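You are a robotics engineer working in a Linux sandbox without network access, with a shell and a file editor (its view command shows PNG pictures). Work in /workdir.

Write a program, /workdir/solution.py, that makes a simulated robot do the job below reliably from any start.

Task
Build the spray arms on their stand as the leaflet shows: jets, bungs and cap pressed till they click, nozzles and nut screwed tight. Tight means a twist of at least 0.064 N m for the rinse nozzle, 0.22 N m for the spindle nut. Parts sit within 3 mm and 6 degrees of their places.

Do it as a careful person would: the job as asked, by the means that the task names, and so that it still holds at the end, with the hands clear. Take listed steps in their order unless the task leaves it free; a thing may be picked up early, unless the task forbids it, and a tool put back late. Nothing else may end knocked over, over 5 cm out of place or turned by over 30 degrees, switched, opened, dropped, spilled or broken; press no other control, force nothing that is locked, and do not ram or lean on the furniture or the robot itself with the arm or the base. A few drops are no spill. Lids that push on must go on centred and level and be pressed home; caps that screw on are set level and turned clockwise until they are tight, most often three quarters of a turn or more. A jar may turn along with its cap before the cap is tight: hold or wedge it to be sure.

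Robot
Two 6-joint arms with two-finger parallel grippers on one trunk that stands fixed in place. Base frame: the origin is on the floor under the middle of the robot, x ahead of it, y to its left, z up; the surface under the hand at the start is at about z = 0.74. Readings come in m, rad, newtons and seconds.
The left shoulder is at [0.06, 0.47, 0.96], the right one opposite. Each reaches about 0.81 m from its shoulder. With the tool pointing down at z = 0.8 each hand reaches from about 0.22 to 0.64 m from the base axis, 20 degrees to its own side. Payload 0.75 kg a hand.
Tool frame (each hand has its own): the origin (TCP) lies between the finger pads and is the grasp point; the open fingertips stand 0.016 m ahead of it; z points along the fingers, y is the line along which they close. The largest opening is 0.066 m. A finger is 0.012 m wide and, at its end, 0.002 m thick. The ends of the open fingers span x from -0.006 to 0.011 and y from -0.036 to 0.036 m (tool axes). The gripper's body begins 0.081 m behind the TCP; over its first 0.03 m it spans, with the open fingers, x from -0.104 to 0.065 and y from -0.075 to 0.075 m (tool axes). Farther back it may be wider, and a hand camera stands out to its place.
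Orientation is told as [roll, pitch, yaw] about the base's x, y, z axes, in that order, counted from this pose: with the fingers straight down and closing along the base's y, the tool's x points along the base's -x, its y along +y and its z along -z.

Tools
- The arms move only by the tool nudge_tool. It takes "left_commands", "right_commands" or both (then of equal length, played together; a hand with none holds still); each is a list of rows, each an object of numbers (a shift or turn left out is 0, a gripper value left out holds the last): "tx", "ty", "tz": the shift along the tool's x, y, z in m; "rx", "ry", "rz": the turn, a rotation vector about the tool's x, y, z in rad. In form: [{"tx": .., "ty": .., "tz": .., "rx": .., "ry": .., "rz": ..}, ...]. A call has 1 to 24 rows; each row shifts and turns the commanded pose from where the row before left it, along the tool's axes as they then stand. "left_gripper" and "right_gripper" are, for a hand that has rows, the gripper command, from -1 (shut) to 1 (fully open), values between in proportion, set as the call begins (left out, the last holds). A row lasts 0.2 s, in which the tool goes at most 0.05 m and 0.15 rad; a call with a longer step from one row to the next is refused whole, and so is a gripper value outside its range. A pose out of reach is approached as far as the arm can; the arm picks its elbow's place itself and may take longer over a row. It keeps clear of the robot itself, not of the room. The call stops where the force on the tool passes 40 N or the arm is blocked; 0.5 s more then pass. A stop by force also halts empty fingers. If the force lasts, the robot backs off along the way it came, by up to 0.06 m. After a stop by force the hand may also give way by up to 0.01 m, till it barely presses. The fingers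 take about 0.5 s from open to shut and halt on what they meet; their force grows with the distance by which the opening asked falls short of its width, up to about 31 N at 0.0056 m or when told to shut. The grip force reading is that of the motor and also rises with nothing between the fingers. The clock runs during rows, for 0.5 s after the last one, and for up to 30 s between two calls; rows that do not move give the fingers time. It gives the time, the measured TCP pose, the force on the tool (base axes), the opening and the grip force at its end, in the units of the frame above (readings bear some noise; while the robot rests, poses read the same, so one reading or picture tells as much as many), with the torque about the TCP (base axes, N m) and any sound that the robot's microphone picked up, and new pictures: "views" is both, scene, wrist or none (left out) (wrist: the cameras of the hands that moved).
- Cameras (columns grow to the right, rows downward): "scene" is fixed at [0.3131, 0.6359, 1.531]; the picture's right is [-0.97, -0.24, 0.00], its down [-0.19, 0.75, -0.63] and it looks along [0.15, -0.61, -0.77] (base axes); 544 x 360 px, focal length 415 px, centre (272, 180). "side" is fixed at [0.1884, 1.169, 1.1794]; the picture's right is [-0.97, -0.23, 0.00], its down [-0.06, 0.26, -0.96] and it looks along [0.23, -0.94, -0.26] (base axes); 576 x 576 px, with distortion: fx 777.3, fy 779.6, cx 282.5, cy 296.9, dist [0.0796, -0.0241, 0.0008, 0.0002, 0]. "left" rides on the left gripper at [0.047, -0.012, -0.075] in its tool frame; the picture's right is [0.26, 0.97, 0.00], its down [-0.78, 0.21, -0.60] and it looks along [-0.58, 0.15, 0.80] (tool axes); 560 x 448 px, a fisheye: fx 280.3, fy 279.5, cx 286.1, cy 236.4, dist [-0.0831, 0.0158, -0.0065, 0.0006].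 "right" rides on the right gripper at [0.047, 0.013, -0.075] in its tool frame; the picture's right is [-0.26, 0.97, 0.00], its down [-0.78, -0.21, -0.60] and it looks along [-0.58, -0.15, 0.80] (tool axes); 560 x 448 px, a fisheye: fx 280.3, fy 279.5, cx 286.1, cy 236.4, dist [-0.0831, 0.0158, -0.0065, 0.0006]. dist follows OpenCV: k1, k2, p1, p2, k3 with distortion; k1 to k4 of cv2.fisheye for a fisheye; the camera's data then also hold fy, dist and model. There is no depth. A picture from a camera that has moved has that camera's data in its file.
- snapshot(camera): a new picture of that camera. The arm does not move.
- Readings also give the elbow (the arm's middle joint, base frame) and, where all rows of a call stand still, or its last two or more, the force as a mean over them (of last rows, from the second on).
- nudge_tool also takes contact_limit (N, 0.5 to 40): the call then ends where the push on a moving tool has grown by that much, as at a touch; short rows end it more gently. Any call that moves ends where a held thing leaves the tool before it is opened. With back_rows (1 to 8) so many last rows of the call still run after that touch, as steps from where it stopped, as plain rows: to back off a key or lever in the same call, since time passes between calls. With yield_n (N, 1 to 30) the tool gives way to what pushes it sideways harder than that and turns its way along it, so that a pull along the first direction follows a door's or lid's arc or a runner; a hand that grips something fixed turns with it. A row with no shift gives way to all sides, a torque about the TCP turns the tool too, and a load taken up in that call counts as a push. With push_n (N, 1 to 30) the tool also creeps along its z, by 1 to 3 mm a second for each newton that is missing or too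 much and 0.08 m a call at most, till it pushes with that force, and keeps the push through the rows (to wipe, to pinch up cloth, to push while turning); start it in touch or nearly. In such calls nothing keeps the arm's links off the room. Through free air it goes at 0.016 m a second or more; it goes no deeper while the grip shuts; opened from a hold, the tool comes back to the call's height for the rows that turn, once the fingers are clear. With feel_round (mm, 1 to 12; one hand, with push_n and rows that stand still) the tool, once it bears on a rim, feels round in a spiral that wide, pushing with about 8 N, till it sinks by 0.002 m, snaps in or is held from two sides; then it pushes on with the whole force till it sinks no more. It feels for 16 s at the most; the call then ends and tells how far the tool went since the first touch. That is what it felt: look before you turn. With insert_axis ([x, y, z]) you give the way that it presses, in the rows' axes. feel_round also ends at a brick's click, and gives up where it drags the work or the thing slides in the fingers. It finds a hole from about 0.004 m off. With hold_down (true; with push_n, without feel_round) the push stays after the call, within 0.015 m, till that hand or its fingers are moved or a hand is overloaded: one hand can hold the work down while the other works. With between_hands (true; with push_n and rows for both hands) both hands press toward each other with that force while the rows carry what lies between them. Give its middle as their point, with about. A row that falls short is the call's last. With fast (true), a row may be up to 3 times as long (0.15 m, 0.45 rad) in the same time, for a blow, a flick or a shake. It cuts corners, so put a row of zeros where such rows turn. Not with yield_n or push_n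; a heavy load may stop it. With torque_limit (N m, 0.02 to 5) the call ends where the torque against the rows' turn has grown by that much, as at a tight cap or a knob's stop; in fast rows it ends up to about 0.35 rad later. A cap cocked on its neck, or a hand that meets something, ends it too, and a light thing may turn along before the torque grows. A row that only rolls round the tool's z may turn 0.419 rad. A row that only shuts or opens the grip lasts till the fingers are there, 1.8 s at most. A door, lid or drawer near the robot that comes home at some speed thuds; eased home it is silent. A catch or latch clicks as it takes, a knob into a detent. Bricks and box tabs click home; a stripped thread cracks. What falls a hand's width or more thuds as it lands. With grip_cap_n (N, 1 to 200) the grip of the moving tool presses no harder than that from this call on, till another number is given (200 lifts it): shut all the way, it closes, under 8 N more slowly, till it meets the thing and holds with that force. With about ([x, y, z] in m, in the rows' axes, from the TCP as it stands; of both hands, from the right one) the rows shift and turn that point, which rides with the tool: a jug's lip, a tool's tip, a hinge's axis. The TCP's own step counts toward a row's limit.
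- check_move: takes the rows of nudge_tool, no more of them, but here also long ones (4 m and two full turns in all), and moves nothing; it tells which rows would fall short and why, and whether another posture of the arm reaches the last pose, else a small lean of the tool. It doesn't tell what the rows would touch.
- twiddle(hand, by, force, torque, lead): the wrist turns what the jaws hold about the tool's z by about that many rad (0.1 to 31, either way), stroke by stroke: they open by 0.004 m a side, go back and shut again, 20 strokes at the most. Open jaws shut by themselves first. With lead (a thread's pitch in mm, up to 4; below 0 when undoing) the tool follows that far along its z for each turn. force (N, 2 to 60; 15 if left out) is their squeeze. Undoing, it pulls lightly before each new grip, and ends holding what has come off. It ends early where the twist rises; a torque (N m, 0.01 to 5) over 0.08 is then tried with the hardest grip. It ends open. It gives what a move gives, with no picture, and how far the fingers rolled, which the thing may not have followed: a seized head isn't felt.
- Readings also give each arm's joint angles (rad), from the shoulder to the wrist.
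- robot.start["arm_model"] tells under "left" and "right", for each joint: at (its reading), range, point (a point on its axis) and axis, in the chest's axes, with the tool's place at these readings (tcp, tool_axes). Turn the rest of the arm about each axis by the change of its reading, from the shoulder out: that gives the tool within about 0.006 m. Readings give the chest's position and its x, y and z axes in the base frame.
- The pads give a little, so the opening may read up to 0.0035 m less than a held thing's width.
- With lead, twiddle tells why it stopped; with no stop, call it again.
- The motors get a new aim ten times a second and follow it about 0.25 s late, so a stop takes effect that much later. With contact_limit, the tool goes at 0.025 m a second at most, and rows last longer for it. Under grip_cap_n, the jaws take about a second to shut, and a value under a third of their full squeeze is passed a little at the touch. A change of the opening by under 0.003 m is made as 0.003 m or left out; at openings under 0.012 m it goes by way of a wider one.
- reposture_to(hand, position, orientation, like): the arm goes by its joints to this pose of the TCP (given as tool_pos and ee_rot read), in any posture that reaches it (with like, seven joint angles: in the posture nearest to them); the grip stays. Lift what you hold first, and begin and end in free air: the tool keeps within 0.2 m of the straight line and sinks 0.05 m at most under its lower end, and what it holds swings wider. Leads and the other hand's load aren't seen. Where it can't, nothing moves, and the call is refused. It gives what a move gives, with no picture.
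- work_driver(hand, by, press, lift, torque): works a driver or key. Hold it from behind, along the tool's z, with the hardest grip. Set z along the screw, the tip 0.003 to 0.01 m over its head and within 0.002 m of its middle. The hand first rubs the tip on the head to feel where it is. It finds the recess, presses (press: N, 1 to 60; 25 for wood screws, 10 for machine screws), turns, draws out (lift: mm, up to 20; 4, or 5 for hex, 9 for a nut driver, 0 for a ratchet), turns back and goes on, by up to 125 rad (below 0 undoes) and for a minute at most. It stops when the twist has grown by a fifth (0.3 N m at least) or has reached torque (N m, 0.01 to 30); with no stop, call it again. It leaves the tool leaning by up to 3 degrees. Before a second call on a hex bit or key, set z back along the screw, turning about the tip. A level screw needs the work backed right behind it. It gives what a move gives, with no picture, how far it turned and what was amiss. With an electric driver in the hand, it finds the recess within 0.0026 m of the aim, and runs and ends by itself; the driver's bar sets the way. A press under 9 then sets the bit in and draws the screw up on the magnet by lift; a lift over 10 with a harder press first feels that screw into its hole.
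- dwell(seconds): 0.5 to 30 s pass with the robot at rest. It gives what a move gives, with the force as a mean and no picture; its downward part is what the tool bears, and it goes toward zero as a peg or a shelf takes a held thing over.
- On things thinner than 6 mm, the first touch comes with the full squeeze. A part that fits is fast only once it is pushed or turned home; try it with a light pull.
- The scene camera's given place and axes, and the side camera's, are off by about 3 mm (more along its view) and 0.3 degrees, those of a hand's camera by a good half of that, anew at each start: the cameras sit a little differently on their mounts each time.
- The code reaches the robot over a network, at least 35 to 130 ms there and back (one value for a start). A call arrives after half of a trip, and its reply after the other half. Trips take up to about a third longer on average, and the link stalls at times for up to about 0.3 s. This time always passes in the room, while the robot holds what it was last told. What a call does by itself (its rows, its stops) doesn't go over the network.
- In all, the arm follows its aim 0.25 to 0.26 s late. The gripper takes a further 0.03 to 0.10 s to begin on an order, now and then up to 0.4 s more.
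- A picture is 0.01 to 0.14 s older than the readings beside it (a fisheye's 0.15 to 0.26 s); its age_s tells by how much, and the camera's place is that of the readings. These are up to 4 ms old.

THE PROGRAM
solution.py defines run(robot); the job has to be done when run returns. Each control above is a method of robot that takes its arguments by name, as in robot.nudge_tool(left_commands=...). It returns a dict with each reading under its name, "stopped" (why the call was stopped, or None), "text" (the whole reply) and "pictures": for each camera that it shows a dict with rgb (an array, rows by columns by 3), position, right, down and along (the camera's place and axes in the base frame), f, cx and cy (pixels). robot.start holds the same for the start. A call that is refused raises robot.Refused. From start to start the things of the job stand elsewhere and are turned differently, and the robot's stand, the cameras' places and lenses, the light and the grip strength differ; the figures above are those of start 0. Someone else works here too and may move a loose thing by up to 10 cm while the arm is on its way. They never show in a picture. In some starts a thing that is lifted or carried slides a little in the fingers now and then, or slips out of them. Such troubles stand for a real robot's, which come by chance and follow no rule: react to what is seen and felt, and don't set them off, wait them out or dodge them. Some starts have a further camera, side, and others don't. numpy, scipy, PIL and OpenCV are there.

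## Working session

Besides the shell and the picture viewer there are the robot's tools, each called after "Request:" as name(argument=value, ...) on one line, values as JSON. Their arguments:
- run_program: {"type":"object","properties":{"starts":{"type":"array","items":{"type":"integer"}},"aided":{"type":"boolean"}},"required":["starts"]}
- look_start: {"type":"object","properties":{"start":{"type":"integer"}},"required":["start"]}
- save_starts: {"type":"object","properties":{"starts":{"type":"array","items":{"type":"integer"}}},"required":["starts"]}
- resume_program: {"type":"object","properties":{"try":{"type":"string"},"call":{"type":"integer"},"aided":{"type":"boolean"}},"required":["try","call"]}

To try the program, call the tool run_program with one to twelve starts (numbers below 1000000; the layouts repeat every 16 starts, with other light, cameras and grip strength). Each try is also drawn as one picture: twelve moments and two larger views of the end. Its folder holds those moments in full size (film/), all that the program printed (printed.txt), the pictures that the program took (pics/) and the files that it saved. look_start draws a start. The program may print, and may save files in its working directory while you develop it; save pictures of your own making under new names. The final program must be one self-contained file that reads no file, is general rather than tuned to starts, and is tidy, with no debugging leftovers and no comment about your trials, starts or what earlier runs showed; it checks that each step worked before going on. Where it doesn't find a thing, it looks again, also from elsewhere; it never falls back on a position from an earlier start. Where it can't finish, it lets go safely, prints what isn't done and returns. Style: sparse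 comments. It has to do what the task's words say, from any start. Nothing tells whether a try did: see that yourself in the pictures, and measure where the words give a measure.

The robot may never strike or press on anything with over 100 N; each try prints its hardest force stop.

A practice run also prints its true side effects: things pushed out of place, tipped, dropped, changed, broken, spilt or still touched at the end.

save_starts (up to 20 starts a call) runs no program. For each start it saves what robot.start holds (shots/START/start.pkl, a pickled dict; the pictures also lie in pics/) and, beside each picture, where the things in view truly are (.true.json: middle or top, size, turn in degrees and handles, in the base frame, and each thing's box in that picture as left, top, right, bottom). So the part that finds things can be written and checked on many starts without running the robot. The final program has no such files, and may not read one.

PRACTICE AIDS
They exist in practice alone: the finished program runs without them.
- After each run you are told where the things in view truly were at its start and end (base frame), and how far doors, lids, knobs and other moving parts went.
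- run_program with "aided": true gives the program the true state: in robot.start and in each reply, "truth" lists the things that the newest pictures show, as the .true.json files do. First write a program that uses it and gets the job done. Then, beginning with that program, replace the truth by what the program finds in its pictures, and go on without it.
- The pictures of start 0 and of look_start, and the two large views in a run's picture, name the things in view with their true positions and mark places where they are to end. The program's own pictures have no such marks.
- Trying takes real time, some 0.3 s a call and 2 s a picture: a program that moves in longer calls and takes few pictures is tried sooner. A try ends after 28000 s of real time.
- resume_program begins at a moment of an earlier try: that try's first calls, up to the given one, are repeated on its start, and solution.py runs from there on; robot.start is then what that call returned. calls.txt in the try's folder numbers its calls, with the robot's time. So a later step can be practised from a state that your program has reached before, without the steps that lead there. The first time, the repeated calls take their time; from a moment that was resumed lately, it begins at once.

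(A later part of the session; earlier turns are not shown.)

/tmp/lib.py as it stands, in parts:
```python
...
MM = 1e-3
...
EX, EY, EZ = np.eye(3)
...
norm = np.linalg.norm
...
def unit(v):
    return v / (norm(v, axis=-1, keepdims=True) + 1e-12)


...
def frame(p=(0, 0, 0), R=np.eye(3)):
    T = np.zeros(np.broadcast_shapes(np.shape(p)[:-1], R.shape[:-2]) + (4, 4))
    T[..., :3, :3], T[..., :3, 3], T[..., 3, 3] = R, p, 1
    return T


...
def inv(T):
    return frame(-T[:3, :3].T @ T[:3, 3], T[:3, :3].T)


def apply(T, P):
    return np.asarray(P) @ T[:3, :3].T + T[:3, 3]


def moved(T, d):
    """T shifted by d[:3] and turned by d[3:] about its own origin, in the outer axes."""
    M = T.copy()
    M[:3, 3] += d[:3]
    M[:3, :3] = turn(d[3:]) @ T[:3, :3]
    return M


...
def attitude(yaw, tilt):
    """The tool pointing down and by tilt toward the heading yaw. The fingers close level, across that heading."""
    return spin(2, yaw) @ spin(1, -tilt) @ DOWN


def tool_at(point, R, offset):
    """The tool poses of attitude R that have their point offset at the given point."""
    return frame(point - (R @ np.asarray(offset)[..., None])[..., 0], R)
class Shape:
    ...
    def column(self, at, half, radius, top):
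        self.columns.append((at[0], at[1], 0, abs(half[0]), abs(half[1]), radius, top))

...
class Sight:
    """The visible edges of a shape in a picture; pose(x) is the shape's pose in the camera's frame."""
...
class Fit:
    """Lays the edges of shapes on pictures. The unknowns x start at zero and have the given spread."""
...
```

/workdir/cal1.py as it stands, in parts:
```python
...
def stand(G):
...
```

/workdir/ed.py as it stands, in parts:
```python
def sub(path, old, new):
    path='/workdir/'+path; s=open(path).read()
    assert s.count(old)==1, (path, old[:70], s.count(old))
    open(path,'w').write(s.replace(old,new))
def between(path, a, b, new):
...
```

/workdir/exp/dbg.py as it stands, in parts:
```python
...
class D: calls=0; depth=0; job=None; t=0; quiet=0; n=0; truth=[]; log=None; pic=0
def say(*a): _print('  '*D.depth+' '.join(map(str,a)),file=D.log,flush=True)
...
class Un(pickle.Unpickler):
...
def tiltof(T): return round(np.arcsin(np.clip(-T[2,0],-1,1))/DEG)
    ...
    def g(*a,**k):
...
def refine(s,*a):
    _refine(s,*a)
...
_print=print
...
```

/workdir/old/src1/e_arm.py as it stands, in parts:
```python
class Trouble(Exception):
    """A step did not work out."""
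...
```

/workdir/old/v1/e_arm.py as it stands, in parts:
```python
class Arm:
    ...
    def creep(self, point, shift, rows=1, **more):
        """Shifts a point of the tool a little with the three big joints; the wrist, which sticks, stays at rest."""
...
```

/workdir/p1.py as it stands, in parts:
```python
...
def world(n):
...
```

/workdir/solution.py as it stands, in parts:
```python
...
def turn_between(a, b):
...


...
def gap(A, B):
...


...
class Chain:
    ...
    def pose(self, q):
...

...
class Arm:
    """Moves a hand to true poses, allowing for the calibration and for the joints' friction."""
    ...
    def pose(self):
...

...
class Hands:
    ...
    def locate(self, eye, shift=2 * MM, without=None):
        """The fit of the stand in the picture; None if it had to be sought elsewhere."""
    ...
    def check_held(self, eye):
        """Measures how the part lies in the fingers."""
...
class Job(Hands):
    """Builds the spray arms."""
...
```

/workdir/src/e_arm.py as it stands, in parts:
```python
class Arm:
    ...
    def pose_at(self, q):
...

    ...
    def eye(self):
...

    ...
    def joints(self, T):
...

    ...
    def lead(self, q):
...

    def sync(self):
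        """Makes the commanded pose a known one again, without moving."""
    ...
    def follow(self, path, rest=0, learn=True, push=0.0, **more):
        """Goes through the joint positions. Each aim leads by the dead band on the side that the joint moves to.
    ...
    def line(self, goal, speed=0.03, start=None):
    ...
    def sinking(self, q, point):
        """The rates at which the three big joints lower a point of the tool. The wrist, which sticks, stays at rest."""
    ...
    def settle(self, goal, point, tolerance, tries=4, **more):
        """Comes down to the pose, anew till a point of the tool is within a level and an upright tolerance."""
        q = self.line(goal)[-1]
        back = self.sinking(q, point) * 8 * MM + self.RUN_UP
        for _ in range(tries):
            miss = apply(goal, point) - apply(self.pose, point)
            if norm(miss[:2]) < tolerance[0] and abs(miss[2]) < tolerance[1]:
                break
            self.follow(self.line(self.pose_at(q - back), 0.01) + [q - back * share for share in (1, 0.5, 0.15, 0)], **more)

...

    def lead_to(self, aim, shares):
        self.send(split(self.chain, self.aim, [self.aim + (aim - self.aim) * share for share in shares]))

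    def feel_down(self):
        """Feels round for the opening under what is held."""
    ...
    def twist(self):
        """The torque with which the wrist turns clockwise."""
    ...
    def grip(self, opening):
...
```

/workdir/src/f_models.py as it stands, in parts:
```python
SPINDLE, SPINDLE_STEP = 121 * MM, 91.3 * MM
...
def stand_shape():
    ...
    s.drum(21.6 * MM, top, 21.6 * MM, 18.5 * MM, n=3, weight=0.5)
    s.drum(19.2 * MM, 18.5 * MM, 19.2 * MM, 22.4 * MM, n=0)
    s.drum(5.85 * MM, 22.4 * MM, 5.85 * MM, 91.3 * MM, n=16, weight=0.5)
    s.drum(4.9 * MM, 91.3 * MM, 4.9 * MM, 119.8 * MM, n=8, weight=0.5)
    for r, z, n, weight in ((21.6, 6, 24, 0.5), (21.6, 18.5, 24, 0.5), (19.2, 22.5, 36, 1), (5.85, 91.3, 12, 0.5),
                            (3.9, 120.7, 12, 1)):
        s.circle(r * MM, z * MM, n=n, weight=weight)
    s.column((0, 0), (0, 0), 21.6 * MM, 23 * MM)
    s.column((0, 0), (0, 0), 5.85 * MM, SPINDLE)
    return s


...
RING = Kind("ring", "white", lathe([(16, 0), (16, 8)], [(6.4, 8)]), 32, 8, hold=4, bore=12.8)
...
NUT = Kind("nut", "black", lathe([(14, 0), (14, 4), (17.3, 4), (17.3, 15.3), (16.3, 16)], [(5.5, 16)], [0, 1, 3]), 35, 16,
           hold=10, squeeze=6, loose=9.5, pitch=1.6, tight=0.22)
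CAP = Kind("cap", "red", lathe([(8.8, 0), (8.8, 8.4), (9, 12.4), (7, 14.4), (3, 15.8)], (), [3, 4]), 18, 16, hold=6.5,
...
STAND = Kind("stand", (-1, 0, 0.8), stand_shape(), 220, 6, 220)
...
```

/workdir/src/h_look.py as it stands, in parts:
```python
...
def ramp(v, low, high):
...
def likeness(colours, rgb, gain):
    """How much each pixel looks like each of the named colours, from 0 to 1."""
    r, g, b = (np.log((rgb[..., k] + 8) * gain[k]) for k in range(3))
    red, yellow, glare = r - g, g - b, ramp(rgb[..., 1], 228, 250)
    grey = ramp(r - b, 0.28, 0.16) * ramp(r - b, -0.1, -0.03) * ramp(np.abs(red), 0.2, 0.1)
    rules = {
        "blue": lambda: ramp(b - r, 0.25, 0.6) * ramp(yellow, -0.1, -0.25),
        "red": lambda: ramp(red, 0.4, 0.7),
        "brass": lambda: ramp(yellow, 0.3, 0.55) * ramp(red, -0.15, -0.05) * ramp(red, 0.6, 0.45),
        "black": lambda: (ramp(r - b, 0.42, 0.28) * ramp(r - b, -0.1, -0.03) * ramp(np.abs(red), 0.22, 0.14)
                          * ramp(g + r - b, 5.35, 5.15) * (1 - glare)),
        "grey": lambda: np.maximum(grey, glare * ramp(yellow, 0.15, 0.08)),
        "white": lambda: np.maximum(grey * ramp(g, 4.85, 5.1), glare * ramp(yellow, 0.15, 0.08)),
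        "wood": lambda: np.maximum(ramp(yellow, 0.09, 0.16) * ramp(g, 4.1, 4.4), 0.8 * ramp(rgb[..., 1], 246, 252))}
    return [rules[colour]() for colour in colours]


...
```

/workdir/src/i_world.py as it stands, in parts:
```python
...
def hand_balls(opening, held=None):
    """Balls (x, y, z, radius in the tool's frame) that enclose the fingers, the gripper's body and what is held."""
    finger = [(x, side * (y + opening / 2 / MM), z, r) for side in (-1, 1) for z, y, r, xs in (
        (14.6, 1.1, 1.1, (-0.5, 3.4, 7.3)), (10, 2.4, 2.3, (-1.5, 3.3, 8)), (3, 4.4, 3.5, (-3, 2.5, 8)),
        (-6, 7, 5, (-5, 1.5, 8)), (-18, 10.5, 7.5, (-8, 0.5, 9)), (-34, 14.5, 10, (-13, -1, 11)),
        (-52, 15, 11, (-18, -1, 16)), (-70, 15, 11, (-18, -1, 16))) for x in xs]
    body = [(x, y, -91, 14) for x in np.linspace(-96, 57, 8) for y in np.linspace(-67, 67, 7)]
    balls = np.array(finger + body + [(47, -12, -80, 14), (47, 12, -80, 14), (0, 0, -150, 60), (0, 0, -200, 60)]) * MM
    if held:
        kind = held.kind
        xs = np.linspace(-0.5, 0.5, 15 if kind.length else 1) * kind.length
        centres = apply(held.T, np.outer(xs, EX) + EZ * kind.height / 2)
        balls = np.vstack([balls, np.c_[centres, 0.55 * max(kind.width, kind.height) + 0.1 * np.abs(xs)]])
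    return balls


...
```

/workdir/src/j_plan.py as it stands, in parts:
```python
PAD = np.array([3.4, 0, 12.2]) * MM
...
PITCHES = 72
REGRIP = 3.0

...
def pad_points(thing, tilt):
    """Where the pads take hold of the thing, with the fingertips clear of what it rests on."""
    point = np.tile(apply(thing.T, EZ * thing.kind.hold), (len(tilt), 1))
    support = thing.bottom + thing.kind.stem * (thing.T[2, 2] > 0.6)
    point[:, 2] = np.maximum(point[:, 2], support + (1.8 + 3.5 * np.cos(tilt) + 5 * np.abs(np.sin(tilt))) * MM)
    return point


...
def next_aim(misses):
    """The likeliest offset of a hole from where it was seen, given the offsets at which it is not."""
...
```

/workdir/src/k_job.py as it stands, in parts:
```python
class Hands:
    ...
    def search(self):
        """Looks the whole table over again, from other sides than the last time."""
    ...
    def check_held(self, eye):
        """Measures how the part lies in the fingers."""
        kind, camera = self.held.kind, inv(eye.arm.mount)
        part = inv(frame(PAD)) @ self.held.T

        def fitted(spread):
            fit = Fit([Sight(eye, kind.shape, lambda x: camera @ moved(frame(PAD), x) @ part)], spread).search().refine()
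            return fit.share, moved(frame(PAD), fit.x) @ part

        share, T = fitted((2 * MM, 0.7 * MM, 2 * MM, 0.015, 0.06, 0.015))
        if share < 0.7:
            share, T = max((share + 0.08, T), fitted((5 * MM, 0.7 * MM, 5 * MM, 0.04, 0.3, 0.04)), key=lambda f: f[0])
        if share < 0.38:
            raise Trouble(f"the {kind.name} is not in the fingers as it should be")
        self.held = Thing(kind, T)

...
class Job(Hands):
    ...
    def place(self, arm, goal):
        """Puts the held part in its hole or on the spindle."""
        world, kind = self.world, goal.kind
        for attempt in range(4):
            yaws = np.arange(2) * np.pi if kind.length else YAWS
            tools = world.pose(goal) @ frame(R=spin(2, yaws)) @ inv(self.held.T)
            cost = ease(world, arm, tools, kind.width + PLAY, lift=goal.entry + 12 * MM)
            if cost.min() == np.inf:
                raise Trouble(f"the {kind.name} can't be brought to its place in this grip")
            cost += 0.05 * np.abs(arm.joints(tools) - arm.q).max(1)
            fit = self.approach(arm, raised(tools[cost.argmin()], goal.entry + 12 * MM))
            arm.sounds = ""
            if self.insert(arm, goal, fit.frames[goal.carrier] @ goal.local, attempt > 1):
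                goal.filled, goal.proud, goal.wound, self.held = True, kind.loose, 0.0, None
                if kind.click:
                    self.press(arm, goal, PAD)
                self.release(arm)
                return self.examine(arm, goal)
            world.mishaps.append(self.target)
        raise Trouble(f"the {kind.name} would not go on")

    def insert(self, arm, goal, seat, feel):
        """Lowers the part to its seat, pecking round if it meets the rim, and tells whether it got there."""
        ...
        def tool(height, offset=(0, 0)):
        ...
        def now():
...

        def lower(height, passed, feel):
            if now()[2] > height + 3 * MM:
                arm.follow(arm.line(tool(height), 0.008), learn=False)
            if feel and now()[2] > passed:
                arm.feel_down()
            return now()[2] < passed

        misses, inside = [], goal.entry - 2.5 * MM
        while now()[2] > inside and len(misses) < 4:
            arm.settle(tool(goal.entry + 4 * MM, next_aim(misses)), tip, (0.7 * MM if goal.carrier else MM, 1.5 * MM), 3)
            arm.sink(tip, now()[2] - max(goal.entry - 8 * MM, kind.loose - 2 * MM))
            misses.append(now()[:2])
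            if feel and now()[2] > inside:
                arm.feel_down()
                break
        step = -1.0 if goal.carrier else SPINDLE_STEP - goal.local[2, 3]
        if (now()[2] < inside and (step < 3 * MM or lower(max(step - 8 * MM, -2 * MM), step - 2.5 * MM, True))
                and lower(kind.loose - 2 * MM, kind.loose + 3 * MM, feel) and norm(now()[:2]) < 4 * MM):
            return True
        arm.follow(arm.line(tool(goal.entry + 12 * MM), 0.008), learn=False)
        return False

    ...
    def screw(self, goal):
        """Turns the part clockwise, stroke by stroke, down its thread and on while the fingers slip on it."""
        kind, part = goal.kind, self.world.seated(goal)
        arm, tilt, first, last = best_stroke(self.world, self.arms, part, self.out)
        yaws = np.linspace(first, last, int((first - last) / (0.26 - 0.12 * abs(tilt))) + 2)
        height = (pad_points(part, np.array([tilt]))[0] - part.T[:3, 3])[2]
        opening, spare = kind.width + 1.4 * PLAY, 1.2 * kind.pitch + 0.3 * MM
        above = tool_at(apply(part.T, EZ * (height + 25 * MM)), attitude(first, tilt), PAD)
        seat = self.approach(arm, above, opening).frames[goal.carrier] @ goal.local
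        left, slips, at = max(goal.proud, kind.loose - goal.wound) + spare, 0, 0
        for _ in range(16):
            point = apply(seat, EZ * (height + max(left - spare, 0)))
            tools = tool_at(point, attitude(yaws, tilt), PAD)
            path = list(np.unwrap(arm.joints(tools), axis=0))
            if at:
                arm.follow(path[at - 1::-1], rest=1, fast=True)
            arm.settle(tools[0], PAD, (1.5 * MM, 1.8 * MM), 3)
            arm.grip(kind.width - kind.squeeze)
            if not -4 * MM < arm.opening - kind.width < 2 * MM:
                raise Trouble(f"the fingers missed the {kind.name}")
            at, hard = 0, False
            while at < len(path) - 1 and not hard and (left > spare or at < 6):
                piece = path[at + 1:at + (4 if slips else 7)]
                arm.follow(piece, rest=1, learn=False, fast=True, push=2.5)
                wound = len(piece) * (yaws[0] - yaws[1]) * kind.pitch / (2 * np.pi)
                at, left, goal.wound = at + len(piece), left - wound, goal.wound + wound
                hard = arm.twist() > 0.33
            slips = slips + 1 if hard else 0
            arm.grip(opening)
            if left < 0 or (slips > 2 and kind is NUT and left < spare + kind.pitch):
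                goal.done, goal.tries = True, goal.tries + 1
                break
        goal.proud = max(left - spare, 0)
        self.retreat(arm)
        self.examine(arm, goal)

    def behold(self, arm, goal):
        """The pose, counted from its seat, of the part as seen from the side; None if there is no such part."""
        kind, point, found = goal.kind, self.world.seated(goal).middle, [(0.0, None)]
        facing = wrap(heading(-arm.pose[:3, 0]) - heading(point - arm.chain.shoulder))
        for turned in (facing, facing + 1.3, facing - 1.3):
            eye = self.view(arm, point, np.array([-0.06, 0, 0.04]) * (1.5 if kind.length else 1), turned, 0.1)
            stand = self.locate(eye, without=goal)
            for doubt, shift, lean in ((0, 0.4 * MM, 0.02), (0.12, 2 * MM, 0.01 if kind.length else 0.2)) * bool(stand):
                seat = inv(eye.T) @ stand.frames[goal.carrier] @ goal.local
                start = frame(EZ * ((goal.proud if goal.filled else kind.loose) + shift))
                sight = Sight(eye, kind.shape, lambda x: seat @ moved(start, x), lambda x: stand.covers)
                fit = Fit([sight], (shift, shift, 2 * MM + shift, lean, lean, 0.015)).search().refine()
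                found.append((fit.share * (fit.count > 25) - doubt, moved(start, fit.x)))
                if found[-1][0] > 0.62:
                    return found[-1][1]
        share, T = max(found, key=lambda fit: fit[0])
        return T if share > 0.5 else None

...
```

```bash
cd /workdir && cat ed.py && cp -r src old/v2 && cat > /tmp/e.py <<'E'
import sys; sys.path.insert(0,'/workdir')
from ed import *
# hand model
sub('src/i_world.py','''(-6, 7, 5, (-5, 1.5, 8)), (-18, 10.5, 7.5, (-8, 0.5, 9)), (-34, 14.5, 10, (-13, -1, 11)),
        (-52, 15, 11, (-18, -1, 16)), (-70, 15, 11, (-18, -1, 16))) for x in xs]''','''(-6, 7, 5, (-5, 1.5, 8)), (-18, 9, 9, (-7, 0.5, 8)), (-34, 13, 12, (-12, -1, 11)),
        (-52, 13.5, 13, (-17, -1, 15)), (-70, 13.5, 13, (-17, -1, 15))) for x in xs]''')
sub('src/f_models.py','s.column((0, 0), (0, 0), 5.85 * MM, SPINDLE)','s.column((0, 0), (0, 0), 8 * MM, SPINDLE)')
# held part behind the spindle
between('src/k_job.py','        def fitted(spread):','        if share < 0.38:','''        stand = [(STAND.shape, inv(eye.T) @ self.world.stand.T)]

        def fitted(spread):
            sight = Sight(eye, kind.shape, lambda x: camera @ moved(frame(PAD), x) @ part, lambda x: stand)
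            fit = Fit([sight], spread).search().refine()
            return (fit.share, moved(frame(PAD), fit.x) @ part) if len(sight.P) > 15 else (0.5, self.held.T)

        share, T = fitted((2 * MM, 0.7 * MM, 2 * MM, 0.015, 0.06, 0.015))
        if share < 0.7:
            wider = fitted((5 * MM, 0.7 * MM, 5 * MM, 0.04, 0.3, 0.04))
            share, T = wider if wider[0] > max(share + 0.08, 0.55) else (share, T)
''')
# settle, sink, work in
between('src/e_arm.py','        for _ in range(tries):\n            miss','    def lead_to','''        blocked = 0
        for _ in range(tries):
            miss = apply(goal, point) - apply(self.pose, point)
            if norm(miss[:2]) < tolerance[0] and abs(miss[2]) < tolerance[1]:
                break
            self.follow(self.line(self.pose_at(q - back), 0.01) + [q - back * share for share in (1, 0.5, 0.15, 0)], **more)
            blocked = blocked + 1 if (apply(self.pose, point) - apply(goal, point))[2] > 4.5 * MM else 0
            if blocked > 1:
                raise Trouble(f"the {self.side} hand rests on something")

    def sink(self, point, depth):
        """Lowers a point of the tool. The joints that are to rest get the middles of their bands, lest they creep."""
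        aim = self.q + self.lead(self.q)
        aim[1:3] = self.aim[1:3]
        self.lead_to(aim + self.sinking(self.q, point) * depth, (0.5, 0.8, 1))

    def work_in(self, point):
        """Bears down lightly on a point of the tool, and rocks it."""
        q = self.q + self.sinking(self.q, point) * 2 * MM
        sways = ((0, 0), (0, 1), (1, 1), (1, -1), (-1, -1), (-1, 1), (0, 1), (0, -0.1))
        self.follow([q + (0.004 * a, 0, 0, 0, 0.006 * b, 0) for a, b in sways], learn=False, push=4.5)

''')
between('src/k_job.py','        misses, inside = [], goal.entry','        arm.follow(arm.line(tool(goal.entry + 12','''        misses, inside = [], kind.loose + 2.2 * MM if goal.carrier else goal.entry - 2.5 * MM
        while now()[2] > inside and len(misses) < PECKS:
            arm.settle(tool(goal.entry + 4 * MM, next_aim(misses)), tip, (0.7 * MM if goal.carrier else MM, 1.5 * MM), 3)
            arm.sink(tip, now()[2] - goal.entry + (3.5 if goal.carrier else 6.5) * MM)
            misses.append(now()[:2])
            if now()[2] > inside:
                arm.work_in(tip)
            if feel and now()[2] > inside:
                arm.feel_down()
                break
        step = -1.0 if goal.carrier else SPINDLE_STEP - goal.local[2, 3]
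        if (now()[2] < inside and (step < 3 * MM or lower(max(step - 8 * MM, -2 * MM), step - 2.5 * MM, True))
                and (goal.carrier or lower(kind.loose - 2 * MM, kind.loose + 3 * MM, feel)) and norm(now()[:2]) < 4 * MM):
            return True
''')
sub('src/j_plan.py','REGRIP = 3.0','REGRIP, PECKS, CROSS = 3.0, 4, 0.3')
sub('src/k_job.py','''            cost += 0.05 * np.abs(arm.joints(tools) - arm.q).max(1)
''','''            outward = unit((tools[:, :3, 3] - arm.chain.shoulder) * (1, 1, 0))
            cost += 0.05 * np.abs(arm.joints(tools) - arm.q).max(1) - CROSS * (tools[:, :3, 1] * outward).sum(1) ** 2
''')
# screwing
between('src/k_job.py','        left, slips, at = max(','        goal.proud = max(left - spare, 0)','''        left, slips, at = max(goal.proud, kind.loose - goal.wound) + spare, 0, 0
        for _ in range(24):
            point = apply(seat, EZ * (height + max(left - spare, 0)))
            tools = tool_at(point, attitude(yaws, tilt), PAD)
            path = list(np.unwrap(arm.joints(tools), axis=0))
            if at:
                arm.follow(path[at - 1::-1], rest=1, fast=True)
            arm.settle(tools[0], PAD, (1.5 * MM, 1.8 * MM), 3)
            arm.grip(kind.width - kind.squeeze)
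            if not -4 * MM < arm.opening - kind.width < 2 * MM:
                raise Trouble(f"the fingers missed the {kind.name}")
            at, slipped = 0, False
            while at < len(path) - 1 and not slipped and (left > spare or at < 8):
                piece = path[at + 1:at + (7 if left > spare + 0.3 * kind.pitch else 5)]
                slipped = self.wind(arm, piece, point, kind.tight + 0.1 + 0.15 * abs(tilt))
                wound = len(piece) * (yaws[0] - yaws[1]) * kind.pitch / (2 * np.pi)
                at, left, goal.wound = at + len(piece), left - wound, goal.wound + wound
            slips += slipped and left < spare + kind.pitch
            arm.grip(opening)
            if left < 0 or slips > 2:
                goal.done, goal.tries = True, goal.tries + 1
                break
''')
sub('src/k_job.py','    def behold(self','''    def wind(self, arm, path, point, limit):
        """Turns what is gripped at the point, and tells whether it stuck: then the twist grows, or the fingers roll off."""
        try:
            arm.follow(path, rest=1, learn=False, fast=True, push=2.5)
        except Trouble:
            arm.sync()
            return True
        return arm.twist() > limit or norm((apply(arm.pose, PAD) - point)[:2]) > 4 * MM

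    def behold(self''')
sub('src/f_models.py','hold=10, squeeze=6, loose=9.5','hold=10, loose=9.5')
# white
sub('src/h_look.py','''    rules = {
''','''    bright = np.maximum(glare, ramp(g, 5.15, 5.3) * ramp(r - b, -0.35, -0.25)) * ramp(yellow, 0.15, 0.08)
    rules = {
''')
sub('src/h_look.py','np.maximum(grey, glare * ramp(yellow, 0.15, 0.08))','np.maximum(grey, bright)')
sub('src/h_look.py','np.maximum(grey * ramp(g, 4.85, 5.1), glare * ramp(yellow, 0.15, 0.08))','np.maximum(grey * ramp(g, 4.85, 5.1), bright)')
# ring: deeper
sub('src/j_plan.py','''    support = thing.bottom + thing.kind.stem * (thing.T[2, 2] > 0.6)
    point[:, 2] = np.maximum(point[:, 2], support + (1.8 + 3.5''','''    support = thing.bottom + thing.kind.stem * (thing.T[2, 2] > 0.6) + (0.6 if thing.kind is RING else 1.8) * MM
    point[:, 2] = np.maximum(point[:, 2], support + (3.5''')
E
python3 /tmp/e.py && grep -n "ease(" src/*.py | head -20
```

```text
def sub(path, old, new):
    path='/workdir/'+path; s=open(path).read()
    assert s.count(old)==1, (path, old[:70], s.count(old))
    open(path,'w').write(s.replace(old,new))
def between(path, a, b, new):
    path='/workdir/'+path; s=open(path).read(); assert s.count(a)==1,(a,s.count(a)); i=s.index(a); j=s.index(b,i) if b else len(s)
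    open(path,'w').write(s[:i]+new+s[j:])
src/j_plan.py:8:def ease(world, arm, T, opening, without=None, lift=HOVER):
src/j_plan.py:89:                cost[some] = ease(world, arm, self.tools[some], span(thing.kind, grips[some][0]) + PLAY, thing, lift)
src/j_plan.py:162:            good = (ease(world, arm, T, thing.kind.width + 1.4 * PLAY) < 2 * tilt ** 2 + 1.3) & (q[:, 4] > 0.4)
src/j_plan.py:227:            first = ease(world, arm, start @ grasp, 30 * MM)
src/k_job.py:195:    def release(self, arm):
src/k_job.py:213:        self.release(arm)
src/k_job.py:233:        self.release(arm)
src/k_job.py:284:            cost = ease(world, arm, tools, kind.width + PLAY, lift=goal.entry + 12 * MM)
src/k_job.py:295:                self.release(arm)
src/k_job.py:354:        costs = np.array([ease(world, arm, tools, 0) for arm in self.arms])
```

```bash
cd /workdir && cat build.py && cat > exp/e15.py <<'E'
# insertion trials
_leaflet=leaflet
def leaflet():
    s=_leaflet(); return [s[0],s[1],s[3],s[2]]
RNG=np.random.default_rng(int(time.time()*1e3)%100000+os.getpid())
TR=open('trials.txt','w')
def rtz(a,point):
    d=apply(a.pose,point)-D.true_seat[:3,3]; r=unit((D.true_seat[:3,3]-a.chain.shoulder)*(1,1,0))
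    return np.round(np.array([d@r,d@np.cross(EZ,r),d[2]])*1e3,2).tolist()
D.rec=None
_s2=Arm.sink
def sink2(a,p,d):
    if D.rec is not None: D.rec.append(rtz(a,p))
    _s2(a,p,d)
    if D.rec is not None: D.rec.append(rtz(a,p))
Arm.sink=sink2
_w=Arm.work_in
def work_in(a,p):
    _w(a,p)
    if D.rec is not None: D.rec.append(rtz(a,p)); say('worked',D.rec[-1])
Arm.work_in=work_in
_i2=Job.insert
def insert2(j,a,g,seat,f):
    global PECKS,CROSS
    if not g.carrier: return _i2(j,a,g,seat,f)
    r=unit((seat[:3,3]-a.chain.shoulder)*(1,1,0))
    for k in range(3):
        last=k==2 or getattr(g,'tested',0)
        off=0*r if last else r*RNG.uniform(-2.2,2.2)*MM+np.cross(EZ,r)*RNG.uniform(-1,1)*MM
        PECKS=4 if last else 1; D.true_seat=seat; D.rec=[]; s=seat.copy(); s[:3,3]+=off; before=j.held.T.copy()
        ok=_i2(j,a,g,s,f); rec=D.rec; D.rec=None; PECKS=4
        row=dict(kind=g.kind.name,x=round(g.local[0,3]*1e3),last=bool(last),ok=bool(ok),rec=rec,cross=round(abs(a.pose[:3,1]@r),2),tilt=tiltof(a.pose),sound=a.sounds,side=a.side)
        if last:
            g.tested=1; CROSS=0.3-CROSS; _print(row,file=TR,flush=True); return ok
        up=frame(apply(seat,EZ*(g.entry+12*MM)),turn_between((a.pose@j.held.T)[:3,2],EZ)@(a.pose@j.held.T)[:3,:3])@inv(j.held.T)
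        a.follow(a.line(up,0.008),rest=2,look=True,learn=False); eye=a.eye(); j.check_held(eye)
        row['pivot']=np.round(gap(j.held.T,before)*1e3,1).tolist(); _print(row,file=TR,flush=True)
        fit=j.locate(eye)
        if not fit: return False
        seat=fit.frames[g.carrier]@g.local
Job.insert=insert2
E
cat > build.py <<'E'
import sys,glob
parts=[open(f).read().strip('\n') for f in sorted(glob.glob('/workdir/src/*.py'))]+[open(f).read() for f in sys.argv[1:]]
open('/workdir/solution.py','w').write('\n\n\n'.join(parts).rstrip('\n')+'\n')
E
git status 2>/dev/null | head -2; cp solution.py /tmp/prev.py; python3 build.py exp/dbg.py exp/e15.py && python3 -c "import solution" && diff <(head -130 /tmp/prev.py) <(head -130 solution.py)
```

```text
import glob,sys
parts=[open(f).read().rstrip('\n')+'\n' for f in sorted(glob.glob('/workdir/src/[a-y]*.py'))]
parts+=[open(f).read() for f in sys.argv[1:]]
open('/workdir/solution.py','w').write('\n\n'.join(parts))
```

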